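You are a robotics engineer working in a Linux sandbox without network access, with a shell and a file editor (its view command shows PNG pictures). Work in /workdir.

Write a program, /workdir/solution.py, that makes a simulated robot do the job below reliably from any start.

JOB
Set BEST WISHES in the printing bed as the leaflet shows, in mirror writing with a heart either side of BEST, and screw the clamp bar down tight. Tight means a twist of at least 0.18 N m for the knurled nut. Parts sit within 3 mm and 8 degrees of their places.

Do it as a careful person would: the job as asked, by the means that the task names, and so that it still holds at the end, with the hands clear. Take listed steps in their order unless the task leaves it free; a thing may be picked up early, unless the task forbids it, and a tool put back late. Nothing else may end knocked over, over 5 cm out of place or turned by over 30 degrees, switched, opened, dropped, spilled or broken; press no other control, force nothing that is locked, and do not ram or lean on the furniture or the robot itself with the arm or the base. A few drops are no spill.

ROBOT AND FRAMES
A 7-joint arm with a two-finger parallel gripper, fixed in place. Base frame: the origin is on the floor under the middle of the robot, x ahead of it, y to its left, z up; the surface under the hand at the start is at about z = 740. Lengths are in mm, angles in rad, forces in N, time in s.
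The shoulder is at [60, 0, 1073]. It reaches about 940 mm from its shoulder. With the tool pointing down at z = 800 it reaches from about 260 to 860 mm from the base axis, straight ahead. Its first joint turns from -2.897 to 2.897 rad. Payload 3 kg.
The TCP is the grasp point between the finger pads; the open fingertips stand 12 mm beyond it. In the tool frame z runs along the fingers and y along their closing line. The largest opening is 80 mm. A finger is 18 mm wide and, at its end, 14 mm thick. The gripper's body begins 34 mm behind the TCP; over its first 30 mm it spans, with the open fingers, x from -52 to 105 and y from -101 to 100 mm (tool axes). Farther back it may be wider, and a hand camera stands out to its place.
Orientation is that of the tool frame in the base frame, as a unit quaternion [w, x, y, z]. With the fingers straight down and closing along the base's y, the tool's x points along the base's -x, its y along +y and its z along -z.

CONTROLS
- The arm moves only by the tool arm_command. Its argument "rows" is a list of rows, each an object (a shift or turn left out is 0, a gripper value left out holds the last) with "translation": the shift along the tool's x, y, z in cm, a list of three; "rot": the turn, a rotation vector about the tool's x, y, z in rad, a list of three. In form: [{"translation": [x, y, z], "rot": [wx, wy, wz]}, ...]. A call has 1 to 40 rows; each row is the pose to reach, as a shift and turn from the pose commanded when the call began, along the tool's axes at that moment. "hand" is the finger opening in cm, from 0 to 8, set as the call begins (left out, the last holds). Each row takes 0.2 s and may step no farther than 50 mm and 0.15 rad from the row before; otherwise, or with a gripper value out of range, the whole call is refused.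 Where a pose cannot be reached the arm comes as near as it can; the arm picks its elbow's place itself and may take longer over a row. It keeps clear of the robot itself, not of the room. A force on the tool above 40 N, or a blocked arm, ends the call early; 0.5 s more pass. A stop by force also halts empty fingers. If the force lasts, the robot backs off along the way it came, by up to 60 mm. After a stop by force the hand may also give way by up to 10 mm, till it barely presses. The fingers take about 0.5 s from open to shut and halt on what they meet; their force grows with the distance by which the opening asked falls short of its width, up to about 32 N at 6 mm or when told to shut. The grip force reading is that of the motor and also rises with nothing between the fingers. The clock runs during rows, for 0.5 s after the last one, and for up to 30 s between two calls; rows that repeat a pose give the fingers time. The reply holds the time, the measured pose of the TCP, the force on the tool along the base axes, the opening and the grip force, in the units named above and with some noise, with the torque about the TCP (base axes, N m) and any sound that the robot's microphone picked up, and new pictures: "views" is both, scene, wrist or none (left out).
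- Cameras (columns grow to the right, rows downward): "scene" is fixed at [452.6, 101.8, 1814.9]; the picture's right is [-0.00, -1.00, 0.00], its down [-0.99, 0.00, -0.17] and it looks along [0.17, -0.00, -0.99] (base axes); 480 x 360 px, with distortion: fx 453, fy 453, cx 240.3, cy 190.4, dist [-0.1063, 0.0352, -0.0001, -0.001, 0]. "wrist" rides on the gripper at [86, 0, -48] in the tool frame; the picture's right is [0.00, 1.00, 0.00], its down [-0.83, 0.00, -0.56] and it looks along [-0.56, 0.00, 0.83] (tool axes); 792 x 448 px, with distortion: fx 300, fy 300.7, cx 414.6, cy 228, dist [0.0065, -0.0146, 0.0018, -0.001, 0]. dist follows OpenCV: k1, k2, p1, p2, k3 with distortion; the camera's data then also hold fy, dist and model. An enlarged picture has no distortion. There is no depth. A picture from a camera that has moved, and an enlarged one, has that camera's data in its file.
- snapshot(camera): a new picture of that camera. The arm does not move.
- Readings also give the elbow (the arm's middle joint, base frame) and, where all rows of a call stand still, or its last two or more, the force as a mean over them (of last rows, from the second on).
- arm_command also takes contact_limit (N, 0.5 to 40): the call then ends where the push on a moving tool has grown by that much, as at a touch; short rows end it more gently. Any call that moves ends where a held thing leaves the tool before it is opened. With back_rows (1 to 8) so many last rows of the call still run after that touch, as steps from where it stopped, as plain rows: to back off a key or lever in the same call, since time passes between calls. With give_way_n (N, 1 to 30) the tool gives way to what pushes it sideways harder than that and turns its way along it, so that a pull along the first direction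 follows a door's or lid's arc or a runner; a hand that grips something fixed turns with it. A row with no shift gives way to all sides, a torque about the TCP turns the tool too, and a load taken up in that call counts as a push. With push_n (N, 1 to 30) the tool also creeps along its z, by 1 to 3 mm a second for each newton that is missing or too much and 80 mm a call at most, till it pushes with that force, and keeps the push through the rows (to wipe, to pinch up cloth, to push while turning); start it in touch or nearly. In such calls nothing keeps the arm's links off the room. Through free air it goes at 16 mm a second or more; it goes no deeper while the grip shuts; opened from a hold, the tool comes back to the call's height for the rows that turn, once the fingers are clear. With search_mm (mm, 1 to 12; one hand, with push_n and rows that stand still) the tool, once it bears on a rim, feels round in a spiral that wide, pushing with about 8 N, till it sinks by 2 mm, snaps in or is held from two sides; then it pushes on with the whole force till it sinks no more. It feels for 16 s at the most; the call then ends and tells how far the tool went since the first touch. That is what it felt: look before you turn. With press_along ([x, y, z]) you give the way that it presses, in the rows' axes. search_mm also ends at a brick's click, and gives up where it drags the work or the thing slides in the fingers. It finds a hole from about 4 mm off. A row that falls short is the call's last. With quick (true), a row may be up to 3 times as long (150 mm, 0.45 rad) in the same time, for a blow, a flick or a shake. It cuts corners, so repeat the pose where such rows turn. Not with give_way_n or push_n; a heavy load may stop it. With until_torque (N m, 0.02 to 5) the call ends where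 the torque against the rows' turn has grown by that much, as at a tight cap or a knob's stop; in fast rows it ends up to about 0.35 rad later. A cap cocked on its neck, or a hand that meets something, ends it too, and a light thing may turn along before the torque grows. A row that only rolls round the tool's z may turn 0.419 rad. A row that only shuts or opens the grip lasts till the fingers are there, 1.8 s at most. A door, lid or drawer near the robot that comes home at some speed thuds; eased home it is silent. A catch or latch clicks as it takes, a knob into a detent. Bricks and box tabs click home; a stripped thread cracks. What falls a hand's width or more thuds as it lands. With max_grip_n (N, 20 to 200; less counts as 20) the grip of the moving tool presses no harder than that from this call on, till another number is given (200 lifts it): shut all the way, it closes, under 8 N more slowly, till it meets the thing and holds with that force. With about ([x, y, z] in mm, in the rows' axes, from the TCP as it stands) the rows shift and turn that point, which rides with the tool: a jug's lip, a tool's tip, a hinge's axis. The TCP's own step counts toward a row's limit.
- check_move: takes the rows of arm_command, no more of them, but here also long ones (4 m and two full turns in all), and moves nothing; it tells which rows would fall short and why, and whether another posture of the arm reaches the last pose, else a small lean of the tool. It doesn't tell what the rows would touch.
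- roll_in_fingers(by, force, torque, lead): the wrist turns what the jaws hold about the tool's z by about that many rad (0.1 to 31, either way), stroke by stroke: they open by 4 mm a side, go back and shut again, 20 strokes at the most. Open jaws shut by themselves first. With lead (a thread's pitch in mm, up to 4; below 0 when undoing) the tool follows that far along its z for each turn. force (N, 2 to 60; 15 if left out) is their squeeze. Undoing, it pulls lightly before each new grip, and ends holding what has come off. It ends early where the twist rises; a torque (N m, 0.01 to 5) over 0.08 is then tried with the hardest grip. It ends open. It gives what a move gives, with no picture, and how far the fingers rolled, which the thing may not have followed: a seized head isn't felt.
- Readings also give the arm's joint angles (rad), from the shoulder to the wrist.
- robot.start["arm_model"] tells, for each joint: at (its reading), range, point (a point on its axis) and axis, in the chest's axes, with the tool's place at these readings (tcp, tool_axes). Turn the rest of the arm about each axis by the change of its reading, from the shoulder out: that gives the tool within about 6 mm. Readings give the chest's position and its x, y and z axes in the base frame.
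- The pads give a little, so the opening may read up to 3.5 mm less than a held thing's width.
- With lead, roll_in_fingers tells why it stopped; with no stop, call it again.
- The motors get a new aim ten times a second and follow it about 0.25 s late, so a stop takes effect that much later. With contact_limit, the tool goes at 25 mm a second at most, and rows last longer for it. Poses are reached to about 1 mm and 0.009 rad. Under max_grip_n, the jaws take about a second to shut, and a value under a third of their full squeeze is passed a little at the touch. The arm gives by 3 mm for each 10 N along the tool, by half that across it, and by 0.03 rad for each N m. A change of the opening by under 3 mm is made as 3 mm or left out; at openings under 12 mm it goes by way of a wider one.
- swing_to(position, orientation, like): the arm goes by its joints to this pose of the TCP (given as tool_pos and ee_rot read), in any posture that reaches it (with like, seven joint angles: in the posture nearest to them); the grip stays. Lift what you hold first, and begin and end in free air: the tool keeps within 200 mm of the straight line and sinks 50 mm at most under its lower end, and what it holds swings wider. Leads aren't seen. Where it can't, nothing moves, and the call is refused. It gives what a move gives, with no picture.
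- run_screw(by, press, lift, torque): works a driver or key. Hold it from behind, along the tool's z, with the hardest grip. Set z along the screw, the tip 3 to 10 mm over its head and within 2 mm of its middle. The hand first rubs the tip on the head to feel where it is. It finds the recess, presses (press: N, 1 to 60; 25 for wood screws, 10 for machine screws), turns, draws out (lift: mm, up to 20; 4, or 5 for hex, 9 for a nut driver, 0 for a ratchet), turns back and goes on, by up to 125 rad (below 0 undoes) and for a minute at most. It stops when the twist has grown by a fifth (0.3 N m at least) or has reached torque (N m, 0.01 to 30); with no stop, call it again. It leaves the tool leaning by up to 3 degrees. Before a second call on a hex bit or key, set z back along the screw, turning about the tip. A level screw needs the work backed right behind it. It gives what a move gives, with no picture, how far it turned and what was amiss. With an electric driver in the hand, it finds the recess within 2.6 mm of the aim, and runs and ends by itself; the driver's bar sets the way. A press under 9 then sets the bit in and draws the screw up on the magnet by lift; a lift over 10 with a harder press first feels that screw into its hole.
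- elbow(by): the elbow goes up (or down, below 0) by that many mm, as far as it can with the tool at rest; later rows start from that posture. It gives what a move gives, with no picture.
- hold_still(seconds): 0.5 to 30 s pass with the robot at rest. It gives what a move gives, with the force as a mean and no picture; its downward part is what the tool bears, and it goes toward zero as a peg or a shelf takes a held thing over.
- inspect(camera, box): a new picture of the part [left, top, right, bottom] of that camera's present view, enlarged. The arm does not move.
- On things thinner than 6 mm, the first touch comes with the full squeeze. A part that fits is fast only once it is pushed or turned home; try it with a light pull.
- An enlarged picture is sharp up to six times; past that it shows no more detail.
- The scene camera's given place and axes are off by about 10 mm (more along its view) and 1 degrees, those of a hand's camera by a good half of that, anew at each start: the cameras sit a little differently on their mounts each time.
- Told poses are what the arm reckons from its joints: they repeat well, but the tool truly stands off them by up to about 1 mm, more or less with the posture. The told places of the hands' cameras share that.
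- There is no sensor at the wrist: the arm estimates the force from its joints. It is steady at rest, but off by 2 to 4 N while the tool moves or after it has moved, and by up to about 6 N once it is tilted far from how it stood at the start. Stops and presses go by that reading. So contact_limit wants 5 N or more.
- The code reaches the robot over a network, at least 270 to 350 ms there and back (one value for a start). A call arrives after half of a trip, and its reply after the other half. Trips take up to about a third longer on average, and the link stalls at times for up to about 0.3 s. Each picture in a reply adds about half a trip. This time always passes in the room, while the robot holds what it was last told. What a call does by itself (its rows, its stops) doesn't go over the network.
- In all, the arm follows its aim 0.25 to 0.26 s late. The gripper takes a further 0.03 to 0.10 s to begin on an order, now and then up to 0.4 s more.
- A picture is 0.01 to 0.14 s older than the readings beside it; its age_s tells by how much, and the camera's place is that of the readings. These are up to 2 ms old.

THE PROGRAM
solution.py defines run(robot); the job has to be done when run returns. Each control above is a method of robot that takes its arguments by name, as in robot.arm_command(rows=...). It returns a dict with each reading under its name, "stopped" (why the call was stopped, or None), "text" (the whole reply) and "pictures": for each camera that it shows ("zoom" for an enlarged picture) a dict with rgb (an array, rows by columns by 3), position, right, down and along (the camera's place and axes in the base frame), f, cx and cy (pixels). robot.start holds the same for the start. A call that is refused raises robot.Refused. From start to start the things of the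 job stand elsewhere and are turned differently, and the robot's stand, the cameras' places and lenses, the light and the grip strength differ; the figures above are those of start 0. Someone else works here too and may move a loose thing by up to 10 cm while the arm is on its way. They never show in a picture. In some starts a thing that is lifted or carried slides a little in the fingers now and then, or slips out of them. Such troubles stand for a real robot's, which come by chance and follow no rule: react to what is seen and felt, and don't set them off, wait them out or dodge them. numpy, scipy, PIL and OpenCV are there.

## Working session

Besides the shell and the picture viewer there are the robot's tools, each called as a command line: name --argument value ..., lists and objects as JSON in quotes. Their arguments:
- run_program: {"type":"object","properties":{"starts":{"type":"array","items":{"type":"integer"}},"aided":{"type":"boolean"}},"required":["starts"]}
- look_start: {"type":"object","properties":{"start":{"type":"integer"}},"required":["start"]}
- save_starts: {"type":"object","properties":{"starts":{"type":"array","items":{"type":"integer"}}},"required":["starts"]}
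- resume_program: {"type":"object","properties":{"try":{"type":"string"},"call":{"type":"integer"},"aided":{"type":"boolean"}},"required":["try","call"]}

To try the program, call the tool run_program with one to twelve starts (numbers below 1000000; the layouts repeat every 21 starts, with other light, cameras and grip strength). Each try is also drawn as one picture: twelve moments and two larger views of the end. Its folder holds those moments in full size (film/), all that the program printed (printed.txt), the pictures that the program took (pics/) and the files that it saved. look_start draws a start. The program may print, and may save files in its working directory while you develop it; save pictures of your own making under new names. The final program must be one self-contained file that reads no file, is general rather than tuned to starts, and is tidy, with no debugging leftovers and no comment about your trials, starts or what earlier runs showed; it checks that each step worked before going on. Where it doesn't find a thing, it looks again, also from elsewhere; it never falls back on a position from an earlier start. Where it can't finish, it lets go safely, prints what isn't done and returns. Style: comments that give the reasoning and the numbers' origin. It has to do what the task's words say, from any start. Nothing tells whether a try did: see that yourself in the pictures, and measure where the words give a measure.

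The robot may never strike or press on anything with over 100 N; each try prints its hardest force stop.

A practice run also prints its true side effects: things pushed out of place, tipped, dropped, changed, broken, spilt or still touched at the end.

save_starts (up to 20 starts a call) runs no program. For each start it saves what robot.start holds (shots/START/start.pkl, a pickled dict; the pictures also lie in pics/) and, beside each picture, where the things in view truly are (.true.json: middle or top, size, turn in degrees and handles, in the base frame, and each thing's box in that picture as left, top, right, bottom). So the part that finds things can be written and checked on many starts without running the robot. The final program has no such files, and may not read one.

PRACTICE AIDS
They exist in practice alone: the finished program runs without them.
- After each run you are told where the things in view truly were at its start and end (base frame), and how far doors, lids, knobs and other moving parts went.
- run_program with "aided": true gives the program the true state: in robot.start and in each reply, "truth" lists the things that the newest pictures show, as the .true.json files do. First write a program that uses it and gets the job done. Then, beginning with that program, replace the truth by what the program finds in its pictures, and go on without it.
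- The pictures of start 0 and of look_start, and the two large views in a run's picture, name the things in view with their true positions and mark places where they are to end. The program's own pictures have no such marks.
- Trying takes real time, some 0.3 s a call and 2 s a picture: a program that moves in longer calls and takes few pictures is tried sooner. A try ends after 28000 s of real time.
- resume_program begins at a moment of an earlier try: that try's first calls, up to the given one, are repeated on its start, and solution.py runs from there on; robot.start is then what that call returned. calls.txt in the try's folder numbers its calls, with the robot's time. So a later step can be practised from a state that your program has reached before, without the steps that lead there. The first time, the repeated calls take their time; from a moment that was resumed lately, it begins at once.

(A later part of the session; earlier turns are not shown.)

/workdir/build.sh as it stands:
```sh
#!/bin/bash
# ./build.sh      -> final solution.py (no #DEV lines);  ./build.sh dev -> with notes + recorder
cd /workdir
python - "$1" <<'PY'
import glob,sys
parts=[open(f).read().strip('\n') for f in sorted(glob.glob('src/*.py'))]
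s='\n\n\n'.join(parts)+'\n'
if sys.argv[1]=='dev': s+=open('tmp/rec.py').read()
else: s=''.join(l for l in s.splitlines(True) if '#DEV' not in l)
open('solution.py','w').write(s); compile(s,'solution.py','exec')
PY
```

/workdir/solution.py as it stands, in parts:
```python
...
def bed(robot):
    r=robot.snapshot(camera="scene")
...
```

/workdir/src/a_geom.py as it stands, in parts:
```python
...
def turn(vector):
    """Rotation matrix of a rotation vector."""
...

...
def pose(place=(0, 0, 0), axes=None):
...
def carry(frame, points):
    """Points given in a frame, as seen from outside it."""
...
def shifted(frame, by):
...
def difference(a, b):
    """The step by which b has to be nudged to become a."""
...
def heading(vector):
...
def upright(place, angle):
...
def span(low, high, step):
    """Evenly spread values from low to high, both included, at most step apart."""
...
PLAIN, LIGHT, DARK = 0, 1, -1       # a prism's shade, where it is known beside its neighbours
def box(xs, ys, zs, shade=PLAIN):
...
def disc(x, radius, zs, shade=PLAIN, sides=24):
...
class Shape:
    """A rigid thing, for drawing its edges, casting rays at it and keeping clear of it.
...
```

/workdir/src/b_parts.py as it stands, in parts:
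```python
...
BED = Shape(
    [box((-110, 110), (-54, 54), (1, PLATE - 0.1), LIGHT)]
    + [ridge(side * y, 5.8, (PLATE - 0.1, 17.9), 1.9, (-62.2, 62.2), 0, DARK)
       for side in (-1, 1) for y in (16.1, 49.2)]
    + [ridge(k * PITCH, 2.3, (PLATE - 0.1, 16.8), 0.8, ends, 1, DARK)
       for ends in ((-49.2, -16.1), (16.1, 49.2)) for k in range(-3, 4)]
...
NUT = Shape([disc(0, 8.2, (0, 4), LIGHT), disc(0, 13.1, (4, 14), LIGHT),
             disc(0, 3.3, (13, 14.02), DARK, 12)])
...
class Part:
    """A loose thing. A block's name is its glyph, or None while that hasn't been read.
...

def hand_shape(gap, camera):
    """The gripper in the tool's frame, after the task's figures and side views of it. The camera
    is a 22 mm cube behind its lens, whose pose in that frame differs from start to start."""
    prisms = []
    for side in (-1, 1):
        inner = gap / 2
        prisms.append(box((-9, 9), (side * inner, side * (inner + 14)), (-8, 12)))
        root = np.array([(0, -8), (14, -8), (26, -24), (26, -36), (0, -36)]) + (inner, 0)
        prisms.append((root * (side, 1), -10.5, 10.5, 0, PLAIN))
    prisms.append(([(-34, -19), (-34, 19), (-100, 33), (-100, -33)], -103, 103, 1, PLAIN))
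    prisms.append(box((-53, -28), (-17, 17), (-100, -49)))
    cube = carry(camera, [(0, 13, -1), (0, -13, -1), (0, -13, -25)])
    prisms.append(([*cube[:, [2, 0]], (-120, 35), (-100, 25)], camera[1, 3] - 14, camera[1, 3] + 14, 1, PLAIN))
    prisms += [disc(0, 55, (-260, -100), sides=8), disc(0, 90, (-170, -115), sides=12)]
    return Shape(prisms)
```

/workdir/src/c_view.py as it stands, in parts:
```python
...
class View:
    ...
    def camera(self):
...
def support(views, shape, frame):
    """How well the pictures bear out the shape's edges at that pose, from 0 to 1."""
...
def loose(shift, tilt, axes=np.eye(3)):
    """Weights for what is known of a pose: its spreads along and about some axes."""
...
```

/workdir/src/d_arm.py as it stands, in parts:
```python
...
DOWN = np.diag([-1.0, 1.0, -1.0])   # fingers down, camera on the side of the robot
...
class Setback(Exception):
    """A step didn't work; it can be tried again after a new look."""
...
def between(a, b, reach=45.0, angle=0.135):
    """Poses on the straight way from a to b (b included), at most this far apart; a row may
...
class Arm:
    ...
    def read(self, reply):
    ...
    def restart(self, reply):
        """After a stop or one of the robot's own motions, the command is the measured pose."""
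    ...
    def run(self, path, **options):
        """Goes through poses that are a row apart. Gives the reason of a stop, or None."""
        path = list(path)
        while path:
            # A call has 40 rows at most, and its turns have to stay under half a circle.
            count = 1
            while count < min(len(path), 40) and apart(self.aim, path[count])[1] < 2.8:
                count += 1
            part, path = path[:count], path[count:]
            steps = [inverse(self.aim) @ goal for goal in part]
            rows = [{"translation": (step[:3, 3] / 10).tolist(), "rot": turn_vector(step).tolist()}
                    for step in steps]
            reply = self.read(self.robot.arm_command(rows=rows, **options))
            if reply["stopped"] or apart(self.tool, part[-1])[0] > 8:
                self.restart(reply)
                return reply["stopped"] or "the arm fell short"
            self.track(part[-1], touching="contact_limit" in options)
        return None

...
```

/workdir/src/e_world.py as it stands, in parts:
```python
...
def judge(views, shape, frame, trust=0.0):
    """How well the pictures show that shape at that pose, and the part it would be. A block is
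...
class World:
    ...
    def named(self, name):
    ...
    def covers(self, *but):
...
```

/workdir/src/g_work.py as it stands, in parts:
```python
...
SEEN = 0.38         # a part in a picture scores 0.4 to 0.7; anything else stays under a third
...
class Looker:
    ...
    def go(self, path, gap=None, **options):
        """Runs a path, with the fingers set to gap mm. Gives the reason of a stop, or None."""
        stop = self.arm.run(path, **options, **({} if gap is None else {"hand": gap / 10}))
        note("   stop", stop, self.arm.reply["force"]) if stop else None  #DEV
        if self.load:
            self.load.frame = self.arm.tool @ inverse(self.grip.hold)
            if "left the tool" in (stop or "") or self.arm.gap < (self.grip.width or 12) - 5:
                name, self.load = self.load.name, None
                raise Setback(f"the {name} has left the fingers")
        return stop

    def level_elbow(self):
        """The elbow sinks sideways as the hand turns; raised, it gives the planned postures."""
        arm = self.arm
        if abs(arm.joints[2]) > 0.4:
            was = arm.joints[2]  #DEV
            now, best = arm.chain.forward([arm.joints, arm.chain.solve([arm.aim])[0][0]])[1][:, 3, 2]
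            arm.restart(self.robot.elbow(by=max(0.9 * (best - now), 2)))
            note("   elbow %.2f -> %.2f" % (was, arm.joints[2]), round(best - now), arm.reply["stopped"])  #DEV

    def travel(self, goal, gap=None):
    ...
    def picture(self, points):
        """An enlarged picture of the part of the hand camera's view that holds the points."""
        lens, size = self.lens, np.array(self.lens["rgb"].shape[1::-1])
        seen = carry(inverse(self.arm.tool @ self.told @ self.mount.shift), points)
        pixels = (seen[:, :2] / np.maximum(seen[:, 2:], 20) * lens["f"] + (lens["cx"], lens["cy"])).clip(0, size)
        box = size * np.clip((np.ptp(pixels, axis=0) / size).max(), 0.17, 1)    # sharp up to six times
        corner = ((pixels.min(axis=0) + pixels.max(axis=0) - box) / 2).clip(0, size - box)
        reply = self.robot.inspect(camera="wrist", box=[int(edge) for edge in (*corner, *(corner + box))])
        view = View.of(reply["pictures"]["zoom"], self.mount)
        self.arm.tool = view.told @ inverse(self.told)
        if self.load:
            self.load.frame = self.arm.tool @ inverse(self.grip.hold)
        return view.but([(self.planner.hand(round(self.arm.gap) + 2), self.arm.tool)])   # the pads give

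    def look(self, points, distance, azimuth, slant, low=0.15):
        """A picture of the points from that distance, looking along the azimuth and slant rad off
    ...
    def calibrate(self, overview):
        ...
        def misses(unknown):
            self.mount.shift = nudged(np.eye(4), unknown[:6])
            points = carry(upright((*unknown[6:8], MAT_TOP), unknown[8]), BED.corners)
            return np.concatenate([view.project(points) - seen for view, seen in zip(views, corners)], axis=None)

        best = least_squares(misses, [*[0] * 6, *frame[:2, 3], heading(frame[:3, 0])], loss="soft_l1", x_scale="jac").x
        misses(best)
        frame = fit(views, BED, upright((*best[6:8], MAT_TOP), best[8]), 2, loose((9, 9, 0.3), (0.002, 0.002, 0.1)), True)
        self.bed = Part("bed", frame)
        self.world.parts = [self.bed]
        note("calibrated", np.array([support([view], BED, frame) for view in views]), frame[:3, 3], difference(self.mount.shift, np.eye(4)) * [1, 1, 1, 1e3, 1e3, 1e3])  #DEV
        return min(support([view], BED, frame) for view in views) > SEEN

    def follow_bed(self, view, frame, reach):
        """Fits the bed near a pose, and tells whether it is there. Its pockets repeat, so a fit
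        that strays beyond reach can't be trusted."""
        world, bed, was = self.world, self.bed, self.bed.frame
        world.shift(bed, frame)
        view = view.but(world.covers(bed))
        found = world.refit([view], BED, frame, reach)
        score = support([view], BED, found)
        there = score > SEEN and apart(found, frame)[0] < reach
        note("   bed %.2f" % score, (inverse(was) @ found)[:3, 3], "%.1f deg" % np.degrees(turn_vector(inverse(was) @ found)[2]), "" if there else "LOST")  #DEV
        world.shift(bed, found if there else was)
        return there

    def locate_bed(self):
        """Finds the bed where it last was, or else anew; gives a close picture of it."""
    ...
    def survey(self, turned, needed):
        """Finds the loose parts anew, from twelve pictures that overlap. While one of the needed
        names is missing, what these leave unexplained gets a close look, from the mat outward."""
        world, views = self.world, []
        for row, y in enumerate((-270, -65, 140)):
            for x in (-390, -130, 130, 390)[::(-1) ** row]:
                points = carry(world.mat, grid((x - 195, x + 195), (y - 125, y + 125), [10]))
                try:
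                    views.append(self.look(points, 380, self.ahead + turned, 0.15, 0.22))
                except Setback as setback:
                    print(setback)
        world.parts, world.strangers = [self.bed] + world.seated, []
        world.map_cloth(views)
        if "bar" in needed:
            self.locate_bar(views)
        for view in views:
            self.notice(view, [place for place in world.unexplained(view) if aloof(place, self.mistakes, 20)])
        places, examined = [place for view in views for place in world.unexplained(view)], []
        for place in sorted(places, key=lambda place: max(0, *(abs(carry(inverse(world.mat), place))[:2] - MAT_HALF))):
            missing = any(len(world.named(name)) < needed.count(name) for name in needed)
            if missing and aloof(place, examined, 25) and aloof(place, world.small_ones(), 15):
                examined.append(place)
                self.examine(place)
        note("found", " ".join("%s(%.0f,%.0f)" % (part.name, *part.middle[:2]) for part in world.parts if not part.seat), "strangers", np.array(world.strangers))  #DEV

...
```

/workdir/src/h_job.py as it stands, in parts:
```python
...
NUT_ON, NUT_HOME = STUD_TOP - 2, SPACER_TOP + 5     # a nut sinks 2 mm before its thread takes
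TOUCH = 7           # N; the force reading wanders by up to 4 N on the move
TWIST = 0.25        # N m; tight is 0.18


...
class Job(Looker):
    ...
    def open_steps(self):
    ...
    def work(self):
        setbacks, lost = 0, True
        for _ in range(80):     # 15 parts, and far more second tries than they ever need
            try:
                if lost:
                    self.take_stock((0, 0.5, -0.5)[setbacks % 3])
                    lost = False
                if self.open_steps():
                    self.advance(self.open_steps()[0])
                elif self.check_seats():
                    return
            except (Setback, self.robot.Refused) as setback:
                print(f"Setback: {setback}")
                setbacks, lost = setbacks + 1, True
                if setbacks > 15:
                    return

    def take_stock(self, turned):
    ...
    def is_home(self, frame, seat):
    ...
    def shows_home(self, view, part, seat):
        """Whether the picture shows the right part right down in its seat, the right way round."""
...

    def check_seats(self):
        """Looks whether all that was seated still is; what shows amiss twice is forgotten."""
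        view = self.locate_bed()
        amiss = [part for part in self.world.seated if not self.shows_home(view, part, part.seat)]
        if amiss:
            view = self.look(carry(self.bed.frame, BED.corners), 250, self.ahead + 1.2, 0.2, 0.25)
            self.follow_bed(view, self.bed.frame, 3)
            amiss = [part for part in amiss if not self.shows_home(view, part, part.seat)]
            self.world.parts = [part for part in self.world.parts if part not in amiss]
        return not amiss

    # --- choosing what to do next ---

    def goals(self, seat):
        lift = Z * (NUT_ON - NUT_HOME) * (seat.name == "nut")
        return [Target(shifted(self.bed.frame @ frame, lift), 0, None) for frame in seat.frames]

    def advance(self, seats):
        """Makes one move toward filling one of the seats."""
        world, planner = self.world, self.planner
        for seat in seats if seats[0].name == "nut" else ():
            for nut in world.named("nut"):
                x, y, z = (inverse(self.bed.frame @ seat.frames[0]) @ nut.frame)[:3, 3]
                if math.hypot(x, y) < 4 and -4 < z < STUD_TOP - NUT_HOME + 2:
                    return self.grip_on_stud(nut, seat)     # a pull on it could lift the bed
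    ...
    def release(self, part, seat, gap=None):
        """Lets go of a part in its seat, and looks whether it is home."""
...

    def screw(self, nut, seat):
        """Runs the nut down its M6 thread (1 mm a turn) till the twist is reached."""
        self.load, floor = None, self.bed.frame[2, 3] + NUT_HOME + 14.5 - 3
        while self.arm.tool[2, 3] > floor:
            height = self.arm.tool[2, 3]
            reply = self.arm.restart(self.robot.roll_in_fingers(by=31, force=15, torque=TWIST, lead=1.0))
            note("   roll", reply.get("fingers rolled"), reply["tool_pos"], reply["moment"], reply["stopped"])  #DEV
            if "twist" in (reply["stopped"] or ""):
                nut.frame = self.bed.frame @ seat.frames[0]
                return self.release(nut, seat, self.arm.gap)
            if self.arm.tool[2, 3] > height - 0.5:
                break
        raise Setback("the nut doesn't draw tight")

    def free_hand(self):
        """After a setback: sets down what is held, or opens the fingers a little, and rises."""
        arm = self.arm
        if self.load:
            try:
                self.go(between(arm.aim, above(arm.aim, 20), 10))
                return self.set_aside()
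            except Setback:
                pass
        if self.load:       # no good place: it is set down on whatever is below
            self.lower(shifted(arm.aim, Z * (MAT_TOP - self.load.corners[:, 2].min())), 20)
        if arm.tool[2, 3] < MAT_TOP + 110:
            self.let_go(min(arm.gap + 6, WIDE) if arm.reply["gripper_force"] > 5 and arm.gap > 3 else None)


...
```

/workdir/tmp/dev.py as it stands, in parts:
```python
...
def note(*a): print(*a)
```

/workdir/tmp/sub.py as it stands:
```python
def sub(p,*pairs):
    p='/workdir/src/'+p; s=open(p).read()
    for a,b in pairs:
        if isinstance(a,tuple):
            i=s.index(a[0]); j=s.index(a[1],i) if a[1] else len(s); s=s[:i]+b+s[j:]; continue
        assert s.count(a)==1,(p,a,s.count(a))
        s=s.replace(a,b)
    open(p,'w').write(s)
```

```bash
cd /workdir/tmp && python - <<'E'
from sub import sub
sub('b_parts.py',
(("def hand_shape(gap, camera):",None),'''def hand_shape(gap, camera=None):
    """The gripper in the tool's frame, after the task's figures and side views of it. The camera
    is a 22 mm cube behind its lens, whose pose in that frame differs from start to start."""
    prisms = []
    for side in (-1, 1):
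        inner = gap / 2
        prisms.append(box((-9, 9), (side * inner, side * (inner + 14)), (-8, 12)))
        root = np.array([(0, -8), (14, -8), (26, -24), (26, -36), (0, -36)]) + (inner, 0)
        prisms.append((root * (side, 1), -10.5, 10.5, 0, PLAIN))
    prisms.append(([(-34, -19), (-34, 19), (-100, 33), (-100, -33)], -103, 103, 1, PLAIN))
    prisms.append(box((-53, -28), (-17, 17), (-100, -49)))
    if camera is not None:
        cube, y = carry(camera, [(0, 13, -1), (0, -13, -1), (0, -13, -25)]), camera[1, 3]
        prisms.append(([*cube[:, [2, 0]], (-120, 35), (-100, 25)], y - 14, y + 14, 1, PLAIN))
        prisms += [disc(0, 55, (-260, -100), sides=8), disc(0, 90, (-170, -115), sides=12)]
    return Shape(prisms)
'''))
sub('g_work.py',
("view.but([(self.planner.hand(round(self.arm.gap) + 2), self.arm.tool)])   # the pads give","view.but([(hand_shape(self.arm.gap + 2), self.arm.tool)])    # the pads give"),
('''            arm.restart(self.robot.elbow(by=max(0.9 * (best - now), 2)))
            note("   elbow %.2f -> %.2f" % (was, arm.joints[2]), round(best - now), arm.reply["stopped"])  #DEV
''','''            if best > now + 5:
                arm.restart(self.robot.elbow(by=0.9 * (best - now)))
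            note("   elbow %.2f -> %.2f" % (was, arm.joints[2]), round(best - now), arm.reply["stopped"]) if abs(arm.joints[2]) > 0.6 else None  #DEV
'''),
(('''        self.bed = Part("bed", frame)''','''    def follow_bed'''),'''        note("calibrated", np.array([support([view], BED, frame) for view in views]), frame[:3, 3], difference(self.mount.shift, np.eye(4)) * [1, 1, 1, 1e3, 1e3, 1e3])  #DEV
        if min(support([view], BED, frame) for view in views) > SEEN:
            self.bed = Part("bed", frame)
            self.world.parts = [self.bed]
        return self.bed is not None

'''))
sub('d_arm.py',
('touching="contact_limit" in options','touching="contact_limit" in options or "until_torque" in options'))
sub('h_job.py',
("TWIST = 0.25        # N m; tight is 0.18\n",
'''# Tight is 0.18 N m. The arm's estimate of a twist on the move may be 0.12 too high, so a nut is
# snug at 0.3 and is drawn on from there; the pads slip on it at about 0.45.
SNUG, FIRM = 0.3, 0.5
'''),
('''        else:
            self.check_seats()
        self.survey(turned, [seat.name for seat in itertools.chain(*self.open_steps())])
        for seat in itertools.chain(*self.open_steps()):
            for part in self.world.named(seat.name):
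                if part.shape is not NUT and self.is_home(part.frame, seat):
                    part.seat = seat
''','''        self.world.parts = [self.bed] + self.world.seated
        self.check_seats()
        self.survey(turned, [seat.name for seat in itertools.chain(*self.open_steps())])
        for seat in itertools.chain(*self.open_steps()):
            for part in self.world.named(seat.name):
                if part.shape is not NUT and self.is_home(part.frame, seat):
                    part.seat = seat
'''),
(('''    def check_seats(self):''','''    # --- choosing'''),'''    def check_seats(self):
        """Looks whether all that was seated still is; what shows amiss twice is forgotten."""
        view = self.locate_bed()
        amiss = [part for part in self.world.seated if not self.shows_home(view, part, part.seat)]
        if amiss:
            view = self.look(carry(self.bed.frame, BED.corners), 250, self.ahead + 1.2, 0.2, 0.25)
            self.follow_bed(view, self.bed.frame, 3)
            amiss = [part for part in amiss if not self.shows_home(view, part, part.seat)]
            self.world.parts = [part for part in self.world.parts if part not in amiss]
        self.check_studs(view.but(self.world.covers(self.bed)))
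        return not amiss

    def check_studs(self, view):
        """Takes note of nuts that sit on a stud, at any height, and haven't been drawn tight."""
        for seat in self.steps[-1]:
            if all(part.seat is not seat for part in self.world.seated):
                frames = [fit([view], NUT, shifted(self.bed.frame @ seat.frames[0], Z * rise), 2, loose((0.5, 0.5, 2), 0.03))
                          for rise in range(-4, 9, 3)]
                score, nut = max((judge([view], NUT, frame) for frame in frames), key=lambda guess: guess[0])
                note("   stud %.2f" % score, nut.middle)  #DEV
                if score > 0.5:
                    self.world.parts.append(nut)

'''),
(('''    def screw(self, nut, seat):''','''    def free_hand'''),'''    def roll(self, start, angle, **options):
        """Turns the tool about its z from a pose, following the M6 thread's 1 mm a turn. Gives
        how far it got, and the reason of a stop."""
        first = self.arm.joints[6]
        stop = self.go([start @ upright((0, 0, turned / (2 * math.pi)), turned)
                        for turned in span(0, angle, 0.13)], **options)
        return self.arm.joints[6] - first, stop

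    def screw(self, nut, seat):
        """Runs the nut down in strokes as long as the last joint allows, with the hardest grip.
        The bar rocks a little, so the twist may take 3 rad to rise: the nut counts as tight when
        it is snug again right at the start of a stroke, after it had been drawn on once."""
        arm, chain, place = self.arm, self.arm.chain, self.arm.aim[:3, 3].copy()
        self.load, was_snug = None, False
        for count in range(16):     # the thread takes 41 rad, or 9 strokes
            if count:
                # At this height the pads span the nut wherever it is, and end 3.5 mm over the bar.
                place[2] = self.bed.frame[2, 3] + NUT_HOME + 16
                self.go([arm.aim], 35)
                self.go([arm.aim @ upright((0, 0, 0), back) for back in -span(0, arm.joints[6] - chain.low[6], 0.4)])
                self.go(between(arm.aim, upright(place, heading(-arm.aim[:3, 0])) @ pose(axes=DOWN), 3))
                self.go([arm.aim], 0)
            if not 22.6 < arm.gap < 27.7:
                raise Setback("the nut isn't between the fingers")
            turned, stop = self.roll(arm.aim, max(chain.high[6] - arm.joints[6], 0), until_torque=SNUG)
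            snug = "torque" in (stop or "")
            more = self.roll(arm.aim, max(chain.high[6] - arm.joints[6], 0), until_torque=FIRM) if snug else None
            note("   stroke %.1f" % turned, snug, more and ("%.1f" % more[0], bool(more[1])), arm.tool[:3, 3], arm.gap, "%.2f" % arm.joints[2])  #DEV
            if snug and was_snug and turned < 1.5:
                nut.frame = self.bed.frame @ seat.frames[0]
                return self.release(nut, seat, 35)
            was_snug = snug
        raise Setback("the nut doesn't draw tight")

'''),
('''            more = self.roll(arm.aim, max(chain.high[6] - arm.joints[6], 0), until_torque=FIRM) if snug else None
''','''            more = None  #DEV
            if snug:
                more = \\  #DEV
                self.roll(arm.aim, max(chain.high[6] - arm.joints[6], 0), until_torque=FIRM)
'''))
E
python - <<'E'
import re
p='/workdir/src/h_job.py'; s=open(p).read()
a=s.index('    def roll(self'); b=s.index('    def free_hand')
s=s[:a]+'''    def twist(self, torque):
        """Turns the gripped nut along its thread (M6, 1 mm a turn), till the last joint ends or the
        torque is met. Gives the angle at which it was met, or None."""
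        arm, first = self.arm, self.arm.joints[6]
        angles = span(0, max(arm.chain.high[6] - first, 0), 0.13)
        stop = self.go([arm.aim @ upright((0, 0, a / (2 * math.pi)), a) for a in angles], until_torque=torque)
        note("   twist", torque, "%.1f" % (arm.joints[6] - first), bool(stop), arm.tool[:3, 3], arm.gap, "%.2f" % arm.joints[2])  #DEV
        return arm.joints[6] - first if "torque" in (stop or "") else None

    def screw(self, nut, seat):
        """Runs the nut down stroke by stroke with the hardest grip. The bar rocks a little, so the
        twist may take 3 rad to rise: the nut counts as tight when it has been snug and drawn on,
        and is snug again early in the next stroke."""
        arm, self.load, drawn = self.arm, None, False
        # At this height the pads span the nut wherever it is, and end 4 mm over the bar.
        place = np.r_[arm.aim[:2, 3], self.bed.frame[2, 3] + NUT_HOME + 16]
        for count in range(16):     # the thread takes 41 rad, or 9 strokes
            if count:
                self.go([arm.aim], NUT_GAP)
                angles = span(0, arm.joints[6] - arm.chain.low[6], 0.4)
                self.go([arm.aim @ upright((0, 0, 0), -a) for a in angles])
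                self.go(between(arm.aim, upright(place, heading(-arm.aim[:3, 0])) @ pose(axes=DOWN), 3))
                self.go([arm.aim], 0)
            if not -3.6 < arm.gap - NUT_WIDTH < 1.5:
                raise Setback("the nut isn't between the fingers")
            snug_at = self.twist(SNUG)
            if snug_at is not None:
                self.twist(FIRM)
                if drawn and snug_at < 1.5:
                    nut.frame = self.bed.frame @ seat.frames[0]
                    return self.release(nut, seat, NUT_GAP)
            drawn = snug_at is not None
        raise Setback("the nut doesn't draw tight")

'''+s[b:]
s=s.replace("TOUCH = 7 ","NUT_WIDTH, NUT_GAP = 26.2, 35.0\nTOUCH = 7 ")
s=s.replace('''        note("   stop", stop,''','''        note("   stop", stop,''')
open(p,'w').write(s)
p='/workdir/src/g_work.py'; s=open(p).read()
s=s.replace('''note("   stop", stop, self.arm.reply["force"]) if stop else None''','''note("   stop", stop[:75], self.arm.reply["force"]) if stop and "torque grew" not in stop else None''')
s=s.replace("world.parts, world.strangers = [self.bed] + world.seated, []","world.strangers = []")
open(p,'w').write(s)
E
cd /workdir && grep -n "world.strangers = " src/g_work.py && ./build.sh dev
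```

```text
217:        world.strangers = []
```

run_program --starts '[0,2]'

```text
start 0: the program ran to its end; ended at 1794 s after 823 calls; force stops 0; side effects: none; picture: runs/023_start0/film.png
truly, at the start (base frame, mm): printing bed middle [776.0, 98.0, 763.0], turned -88.0 degrees; heart block middle [806.0, -90.0, 764.0], turned 126.0 degrees; letter b block middle [659.0, 373.0, 764.0], turned -144.0 degrees; letter e block middle [662.0, 219.0, 764.0], turned -52.0 degrees; letter s block middle [587.0, 131.0, 764.0], turned -144.0 degrees; letter t block middle [848.0, -248.0, 764.0], turned 21.0 degrees; heart block middle [786.0, 263.0, 764.0], turned 145.0 degrees; letter w block middle [647.0, 124.0, 764.0], turned 59.0 degrees; letter i block middle [855.0, 353.0, 764.0], turned 42.0 degrees; letter s block middle [817.0, -42.0, 764.0], turned -81.0 degrees; letter h block middle [763.0, -269.0, 764.0], turned -110.0 degrees; letter e block middle [724.0, 291.0, 764.0], turned 150.0 degrees; letter s block middle [607.0, 55.0, 764.0], turned -70.0 degrees; clamp bar middle [503.0, 280.0, 754.0], turned -70.0 degrees; knurled nut middle [745.0, 468.0, 755.0], turned 46.0 degrees; knurled nut middle [825.0, -140.0, 755.0], turned 35.0 degrees
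truly, at the end (base frame, mm): printing bed middle [766.0, 96.0, 763.0], turned -88.0 degrees; heart block middle [797.0, 145.0, 772.0], turned -88.0 degrees; letter b block middle [799.0, 67.0, 772.0], turned -88.0 degrees; letter e block middle [800.0, 87.0, 772.0], turned -88.0 degrees; letter s block middle [798.0, 107.0, 772.0], turned -87.0 degrees; letter t block middle [797.0, 126.0, 772.0], turned -88.0 degrees; heart block middle [800.0, 48.0, 772.0], turned -88.0 degrees; letter w block middle [736.0, 46.0, 772.0], turned -87.0 degrees; letter i block middle [735.0, 65.0, 772.0], turned 92.0 degrees; letter s block middle [732.0, 143.0, 772.0], turned -88.0 degrees; letter h block middle [733.0, 104.0, 772.0], turned 92.0 degrees; letter e block middle [733.0, 123.0, 772.0], turned -88.0 degrees; letter s block middle [734.0, 85.0, 772.0], turned -88.0 degrees; clamp bar middle [767.0, 95.0, 774.0], turned -88.0 degrees; knurled nut middle [763.0, 185.0, 778.0], turned -31.0 degrees; knurled nut middle [769.0, 7.0, 777.0], turned -173.0 degrees
Setback: the B won't go into its place
Setback: the I won't go into its place
Setback: the H has left the fingers
Setback: no H can be reached
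Setback: the H won't go into its place
Setback: the fingers shut to a gap of 0.0 mm
Setback: the bar has left the fingers
The type is set and the clamp bar is screwed down.
cpu 172 calls 823

start 2: the program ran to its end; ended at 2863 s after 1472 calls; force stops 0; side effects: none; picture: runs/023_start2/film.png
truly, at the start (base frame, mm): printing bed middle [715.0, 100.0, 763.0], turned -90.0 degrees; heart block middle [622.0, -38.0, 764.0], turned -26.0 degrees; letter b block middle [760.0, 388.0, 764.0], turned 75.0 degrees; letter e block middle [749.0, 235.0, 764.0], turned 109.0 degrees; letter s block middle [603.0, 51.0, 764.0], turned -106.0 degrees; letter t block middle [622.0, -284.0, 764.0], turned -117.0 degrees; heart block middle [610.0, 262.0, 764.0], turned -41.0 degrees; letter w block middle [570.0, -192.0, 764.0], turned -68.0 degrees; letter i block middle [669.0, 397.0, 764.0], turned 144.0 degrees; letter s block middle [796.0, -52.0, 764.0], turned 139.0 degrees; letter h block middle [681.0, -292.0, 764.0], turned 140.0 degrees; letter e block middle [733.0, 308.0, 764.0], turned -6.0 degrees; letter s block middle [590.0, 331.0, 764.0], turned 22.0 degrees; clamp bar middle [486.0, 53.0, 756.0], turned 50.0 degrees; knurled nut middle [770.0, 450.0, 755.0], turned -108.0 degrees; knurled nut middle [616.0, -217.0, 755.0], turned 23.0 degrees
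truly, at the end (base frame, mm): printing bed middle [713.0, 99.0, 763.0], turned -91.0 degrees; heart block middle [745.0, 50.0, 772.0], turned -91.0 degrees; letter b block middle [745.0, 69.0, 772.0], turned -92.0 degrees; letter e block middle [682.0, 129.0, 772.0], turned -92.0 degrees; letter s block middle [681.0, 90.0, 772.0], turned -92.0 degrees; letter t block middle [746.0, 127.0, 772.0], turned -92.0 degrees; heart block middle [747.0, 147.0, 772.0], turned -92.0 degrees; letter w block middle [680.0, 51.0, 772.0], turned -93.0 degrees; letter i block middle [681.0, 70.0, 772.0], turned 89.0 degrees; letter s block middle [585.0, 231.0, 764.0], turned 31.0 degrees; letter h block middle [681.0, 109.0, 772.0], turned 89.0 degrees; letter e block middle [746.0, 88.0, 772.0], turned -92.0 degrees; letter s block middle [746.0, 108.0, 772.0], turned -92.0 degrees; clamp bar middle [485.0, 53.0, 756.0], turned 50.0 degrees; knurled nut middle [770.0, 450.0, 755.0], turned -108.0 degrees; knurled nut middle [616.0, -217.0, 755.0], turned 23.0 degrees
Setback: the heart won't go into its place
Setback: the heart won't go into its place
Setback: the B won't go into its place
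Setback: the B won't go into its place
Setback: the E won't go into its place
Setback: the S won't go into its place
Setback: the W won't go into its place
Setback: the S won't go into its place
Setback: the S won't go into its place
Setback: the S won't go into its place
Setback: the E won't go into its place
Setback: the E won't go into its place
Setback: the S won't go into its place
Setback: the S won't go into its place
Setback: the S won't go into its place
Setback: the S won't go into its place
Not done: S, bar, nut, nut
cpu 397 calls 1472
```

```bash
cd /workdir && cat > tmp/lg.sh <<'E'
#!/bin/bash
# lg.sh folder [before] [after]: context round each setback
grep -B${2:-7} -A${3:-0} '^## call' /workdir/runs/$1/log.txt | cut -c1-${4:-170}
E
chmod +x tmp/lg.sh; head -5 runs/023_start0/log.txt | cut -c1-200; tmp/lg.sh 023_start0 7 | head -75; grep twist runs/023_start0/log.txt
```

```text
calibrated [0.8 0.7 0.8 0.7 0.8] [775.6  97.9 748. ] [ 2.2  1.1 -9.7  1.5 -3.6  1. ]
mat [701.1  96.5 748. ] 2.185801029205309 [855.6669311523438, 335.29779052734375]
   bed 0.77 [ 0.1  0.1 -0.9] -0.0 deg 
   stud 0.22 [778.6   8.6 770.3]
   stud 0.20 [772.1 186.8 770.1]
   load 0.66 [-0.1 -0.   0.1] -0.0 | 0.69 [-0.9  0.   0.9] 0.3 | 17.2 
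   bed 0.50 [-0.2 -0.1  0. ] -0.2 deg 
   lowered miss [0.2 0.1 0.2] short 2.6 [-0.1  0.2  2.6] [-4.0, -1.0, 6.1]
   load 0.67 [-0.1  0.   0.1] 0.1 | 0.71 [-0.3  0.   1.1] 1.7 | 17.2 
   bed 0.49 [ 0.1 -0.  -0. ] 0.0 deg 
   stop stopped in row 8: the force on the tool changed by as much as was asked; th [-1.5, -1.0, 1.0]
   lowered miss [ 0.3 -0.2 -0. ] short 2.8 [-0.   0.4  2.8] [-1.5, -1.0, 1.0]
## call 100 Setback: the B won't go into its place
--
   bed 0.66 [-0.  0.  0.] -0.0 deg 
   stop stopped in row 6: the force on the tool changed by as much as was asked; th [-0.8, 1.1, 2.0]
   lowered miss [ 0.4 -0.1  0.4] short 8.1 [ 0.4 -0.6  8.1] [-0.8, 1.1, 2.0]
   load 0.47 [ 0.1  0.  -0.1] -0.3 | 0.49 [ 0.6 -0.   1.8] 3.7 | 17.2 
   bed 0.66 [-0.3 -0.  -0. ] 0.1 deg 
   stop stopped in row 8: the force on the tool changed by as much as was asked; th [-2.2, 1.4, 3.0]
   lowered miss [ 0.4  0.2 -0.3] short 3.0 [ 0.3 -0.2  2.9] [-2.2, 1.4, 3.0]
## call 284 Setback: the I won't go into its place
--
   lowered miss [-0.3  0.2 -0. ] short 1.3 [0.3 0.2 1.3] [-2.9, 0.2, 5.3]
   bed 0.60 [-0.1  0.2 -0. ] -0.0 deg 
   home S 0.67 [0.1 0.2 0.6] [1.1 5.6 0.7] 
move H [ 762.1 -268.4  763. ] w18/27 [ 0.   0.  28.5] lean 0>0 seat t=746
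   hover H 0.69 [0.4 0.1 0. ] 0.1 deg [0.9 4.2 0. ]
   clasp 17.4 [-0.4  0.4 -0.2]
   stop stopped in row 12: the held thing left the tool; the commanded pose is now  [-1.8, -1.3, -0.6]
## call 366 Setback: the H has left the fingers
--
   hover S 0.68 [-0.2  0.7  0. ] 3.4 deg [0.9 7.4 1.1]
   clasp 17.2 [-0.2  0.6 -0.2]
   load 0.62 [-0.4 -0.1 -0.6] -0.7 | 0.63 [-0.7 -0.1 -0.8] -1.8 | 17.2 
   bed 0.63 [-1.  -0.2 -0.1] -0.0 deg 
   lowered miss [ 0.1 -0.6 -0.1] short 1.0 [ 0.6 -0.4  1. ] [-3.1, -1.1, 5.5]
   bed 0.65 [0.4 0.3 0. ] -0.0 deg 
   home S 0.70 [ 0.4 -0.5  0.6] [ 1.5 11.9  1.4] 
## call 437 Setback: no H can be reached
--
   stop stopped in row 3: the force on the tool changed by as much as was asked; th [-1.2, 1.2, 2.0]
   load 0.68 [ 0.1 -0.  -0.1] -0.0 | 0.68 [ 1.  -0.   0.1] 2.8 | 17.4 
   bed 0.60 [-0.2  0.  -0. ] -0.0 deg 
   stop stopped in row 3: the force on the tool changed by as much as was asked; th [-2.3, -0.3, 2.4]
   load 0.68 [ 0.1 -0.  -0. ] 0.0 | 0.68 [ 0. -0. -0.] 0.1 | 17.4 
   bed 0.61 [ 0.  -0.3  0. ] -0.0 deg 
   stop stopped in row 3: the force on the tool changed by as much as was asked; th [-2.0, 0.0, 1.7]
## call 510 Setback: the H won't go into its place
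--
   stop stopped in row 8: the force on the tool changed by as much as was asked; th [-0.6, 0.2, 1.4]
   lowered miss [ 0.  -0.  -0.1] short 1.6 [-0.  -0.1  1.6] [-0.6, 0.2, 1.4]
   bed 0.61 [ 0.1 -0.  -0. ] -0.0 deg 
   home H 0.65 [-0.6 -0.2  0.8] [2.  6.9 0. ] 
move bar [502.4 279.3 753.3] w11.3/16 [ 0.  0. 20.] lean 7>0 seat t=1172
   hover bar 0.71 [ 0.1 -0.   0.7] 0.9 deg [0 0 0]
   clasp 0.0 [ 0.  -0.  -0.3]
## call 567 Setback: the fingers shut to a gap of 0.0 mm
--
   stud 0.21 [762.5 184.9 770.1]
bar 0.71 [454.1 337.1 746.8] [-0.  0.  1.]
found bed(766,96) bar(454,337) R(685,-93) N(810,350) nut(744,467) O(757,-152) nut(824,-141) strangers []
move bar [454.1 337.1 746.8] w11.3/16 [ 0.  0. 20.] lean 1>0 seat t=1248
   hover bar 0.75 [-0.7  0.2  1.5] 1.3 deg [0 0 0]
   clasp 11.7 [ 0.1 -0.1 -0.3]
   stop stopped in row 6: the held thing left the tool; the commanded pose is now t [-1.3, 0.7, -1.2]
## call 603 Setback: the bar has left the fingers
--
   twist 0.3 1.8 True [763.3 184.4 785.4] 25.3 -0.04
   twist 0.5 3.0 False [762.9 184.8 784.8] 24.6 -0.60
   twist 0.3 0.1 True [763.1 184.8 786.1] 24.6 0.29
   twist 0.5 0.9 True [763.3 184.3 786. ] 24.6 0.12
   bed 0.75 [ 0.1 -0.7  0. ] 0.3 deg 
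   home nut 0.74 [-0.1 -0.5  1.1] [0 0 0] 
   bed 0.68 [-0.2 -0.4 -0. ] 0.1 deg 
## call 823 The type is set and the clamp bar is screwed down.
## call 823 cpu 172 calls 823
   twist 0.3 3.8 False [769.7   6.3 790.4] 24.6 -0.48
   twist 0.3 4.5 False [770.    6.9 784.7] 25.1 -0.47
   twist 0.3 4.5 False [770.1   6.8 784.7] 25.1 -0.46
   twist 0.3 4.5 False [770.    7.1 784.6] 24.6 -0.46
   twist 0.3 4.5 False [769.9   6.3 784.8] 25.3 -0.47
   twist 0.3 4.5 False [769.9   6.5 784.4] 25.1 -0.46
   twist 0.3 4.5 False [769.7   6.4 784.4] 24.6 -0.47
   twist 0.3 4.5 False [769.9   6.3 784.8] 25.1 -0.46
   twist 0.3 0.8 True [769.9   6.7 785.6] 24.6 0.29
   twist 0.5 0.1 True [769.8   6.7 785.6] 24.9 0.27
   twist 0.3 1.9 True [769.7   6.5 785.5] 24.9 0.17
   twist 0.5 3.2 False [769.7   6.6 785.4] 25.3 -0.45
   twist 0.3 0.7 True [770.3   6.2 785.4] 24.9 0.32
   twist 0.5 3.8 False [769.7   6.5 784.7] 24.9 -0.45
   twist 0.3 2.4 False [763.2 185.5 791.3] 25.3 -0.62
   twist 0.3 4.6 False [763.3 184.9 784.5] 24.9 -0.57
   twist 0.3 4.6 False [762.9 184.3 784.6] 25.3 -0.58
   twist 0.3 2.7 True [762.5 184.8 784.5] 24.6 -0.24
   twist 0.5 0.4 True [762.4 185.  784.5] 24.6 -0.31
   twist 0.3 4.7 False [762.6 184.1 784.8] 24.6 -0.55
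   twist 0.3 0.5 True [763.3 184.7 785.6] 25.3 0.23
   twist 0.5 4.2 False [763.  185.  784.6] 25.1 -0.57
   twist 0.3 1.8 True [763.3 184.4 785.4] 25.3 -0.04
   twist 0.5 3.0 False [762.9 184.8 784.8] 24.6 -0.60
   twist 0.3 0.1 True [763.1 184.8 786.1] 24.6 0.29
   twist 0.5 0.9 True [763.3 184.3 786. ] 24.6 0.12
```

```bash
cd /workdir && head -60 runs/023_start2/log.txt | cut -c1-170
```

```text
calibrated [0.8 0.7 0.7 0.8 0.8] [715.3  99.  748. ] [ 8.5 -3.4 -0.5 -7.9 -3.9  6.9]
mat [660.3  97.7 748. ] -0.8787002563476629 [857.6782836914062, 338.2178955078125]
   bed 0.74 [-0.3  0.5 -0.9] -0.0 deg 
   stud 0.21 [714.2  10.1 770.5]
   stud 0.21 [716.6 188.5 770.2]
bar 0.79 [487.2  52.2 754.9] [-0.1  0.1  1. ]
found bed(716,99) bar(487,52) H(682,-294) W(572,-192) T(623,-286) nut(617,-218) R(635,-92) S(605,51) heart(623,-39) S(593,330) heart(612,261) I(673,396) B(761,387) N(775,
move heart [622.6 -39.2 763. ] w18/27 [ 0.   0.  28.5] lean 0>0 seat t=86
   hover heart 0.65 [-1.2  0.1  0. ] 0.2 deg [0.4 7.3 8.6]
   clasp 17.4 [0.1 0.3 0.4]
   load 0.72 [-0.5  0.5 -0.6] 0.3 | 0.71 [-0.7  0.5 -0.7] -0.1 | 17.4 
   bed 0.50 [-0.1 -0.9 -0.1] 0.3 deg 
   lowered miss [-0.1 -0.   0.2] short 2.7 [-0.9  0.7  2.7] [-3.9, 2.2, 6.9]
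   load 0.72 [-0.1  0.1 -0. ] -0.2 | 0.72 [ 0.1  0.1 -0.3] -0.7 | 17.4 
   bed 0.51 [0.1 0.1 0. ] -0.1 deg 
   stop stopped in row 8: the force on the tool changed by as much as was asked; th [0.1, -0.9, -0.4]
   lowered miss [-0.4  0.2 -0. ] short 2.5 [-0.6  0.1  2.5] [0.1, -0.9, -0.4]
   load 0.72 [ 0.1  0.1 -0.2] -0.4 | 0.73 [ 0.7  0.2 -1. ] -1.5 | 17.4 
   bed 0.54 [ 0.2  0.  -0. ] -0.1 deg 
   stop stopped in row 8: the force on the tool changed by as much as was asked; th [-2.3, 1.7, 0.7]
   lowered miss [-0.2 -0.3 -0.5] short 2.6 [-0.6  0.1  2.6] [-2.3, 1.7, 0.7]
   load 0.72 [ 0.2  0.  -0.2] -0.3 | 0.73 [ 0.9  0.1 -1. ] -1.3 | 17.4 
   bed 0.51 [ 0.1 -0.3  0. ] -0.0 deg 
   stop stopped in row 8: the force on the tool changed by as much as was asked; th [-1.5, 0.5, 2.3]
   lowered miss [ 0.3 -0.4  0.1] short 2.9 [-0.5 -0.2  2.9] [-1.5, 0.5, 2.3]
   load 0.72 [0.1 0.  0.1] 0.2 | 0.71 [-0.2  0.   0.4] 0.4 | 17.4 
   bed 0.54 [ 0.1 -0.2 -0. ] -0.1 deg 
   stop stopped in row 8: the force on the tool changed by as much as was asked; th [-1.2, 0.1, 1.6]
   lowered miss [-0.9  0.6 -0.5] short 2.5 [-0.5 -0.2  2.5] [-1.2, 0.1, 1.6]
## call 84 Setback: the heart won't go into its place
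   load 0.63 [ 0.  -0.1  0.1] 0.1 | 0.65 [-0.6 -0.1  0.2] -1.5 | 17.4 
   bed 0.67 [-0.1  1.4  0.1] -0.3 deg 
   stud 0.20 [713.8   9.7 770.5]
   stud 0.21 [717.2 188.2 770.6]
   elbow -0.74 -> -0.70 7 None
   elbow -0.61 -> -0.61 5 None
bar 0.79 [486.8  52.4 754.8] [-0.1  0.1  1. ]
found bed(716,99) bar(487,52) S(591,326) heart(563,-31) nut(615,-220) H(683,-294) R(639,-90) W(572,-192) T(623,-285) O(705,-153) S(605,51) E(752,232) heart(612,261) I(673
move heart [562.7 -31.4 763. ] w18/27 [ 0.   0.  28.5] lean 0>0 seat t=245
   hover heart 0.68 [-1.8  1.   0. ] 1.6 deg [0.4 7.2 8.7]
   clasp 17.4 [0.3 0.1 0.3]
   load 0.70 [-0.2  0.5 -0.5] 0.5 | 0.71 [-0.2  0.5 -0.5] 0.3 | 17.4 
   bed 0.43 [ 1.  -0.3 -0. ] 0.1 deg 
   stop stopped in row 8: the force on the tool changed by as much as was asked; th [-1.7, -0.4, 1.4]
   lowered miss [-0.1  0.1  0.1] short 2.8 [-0.   0.5  2.8] [-1.7, -0.4, 1.4]
   load 0.69 [ 0.1  0.1 -0.2] 0.1 | 0.70 [ 0.3  0.1 -0.4] -0.0 | 17.4 
   bed 0.42 [ 0.  -0.1 -0. ] -0.0 deg 
   stop stopped in row 8: the force on the tool changed by as much as was asked; th [-1.9, -1.3, -0.4]
   lowered miss [ 0.1 -0.1 -0.1] short 2.8 [-0.8  0.3  2.8] [-1.9, -1.3, -0.4]
   load 0.69 [ 0.1  0.  -0.1] -0.1 | 0.70 [ 0.4  0.1 -0.3] -0.1 | 17.4 
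   bed 0.42 [ 0.  -0.2 -0. ] -0.1 deg 
   stop stopped in row 8: the force on the tool changed by as much as was asked; th [-2.0, 1.3, 0.7]
   lowered miss [-0.4  0.1 -0.1] short 3.1 [-0.   0.5  3.1] [-2.0, 1.3, 0.7]
   load 0.68 [ 0.1  0.  -0.1] -0.1 | 0.69 [ 0.3  0.  -0.2] 0.1 | 17.4 
   bed 0.43 [ 0.3 -0.2  0. ] -0.3 deg 
   stop stopped in row 8: the force on the tool changed by as much as was asked; th [-1.4, -0.9, -0.5]
   lowered miss [-0.1  0.3  0.1] short 3.0 [-0.3  0.6  3. ] [-1.4, -0.9, -0.5]
   load 0.69 [ 0.1  0.  -0.1] -0.1 | 0.70 [ 0.1  0.  -0.1] -0.1 | 17.4 
   bed 0.43 [-0.1 -0.4 -0. ] -0.1 deg 
   stop stopped in row 8: the force on the tool changed by as much as was asked; th [-0.1, 1.1, 2.2]
```

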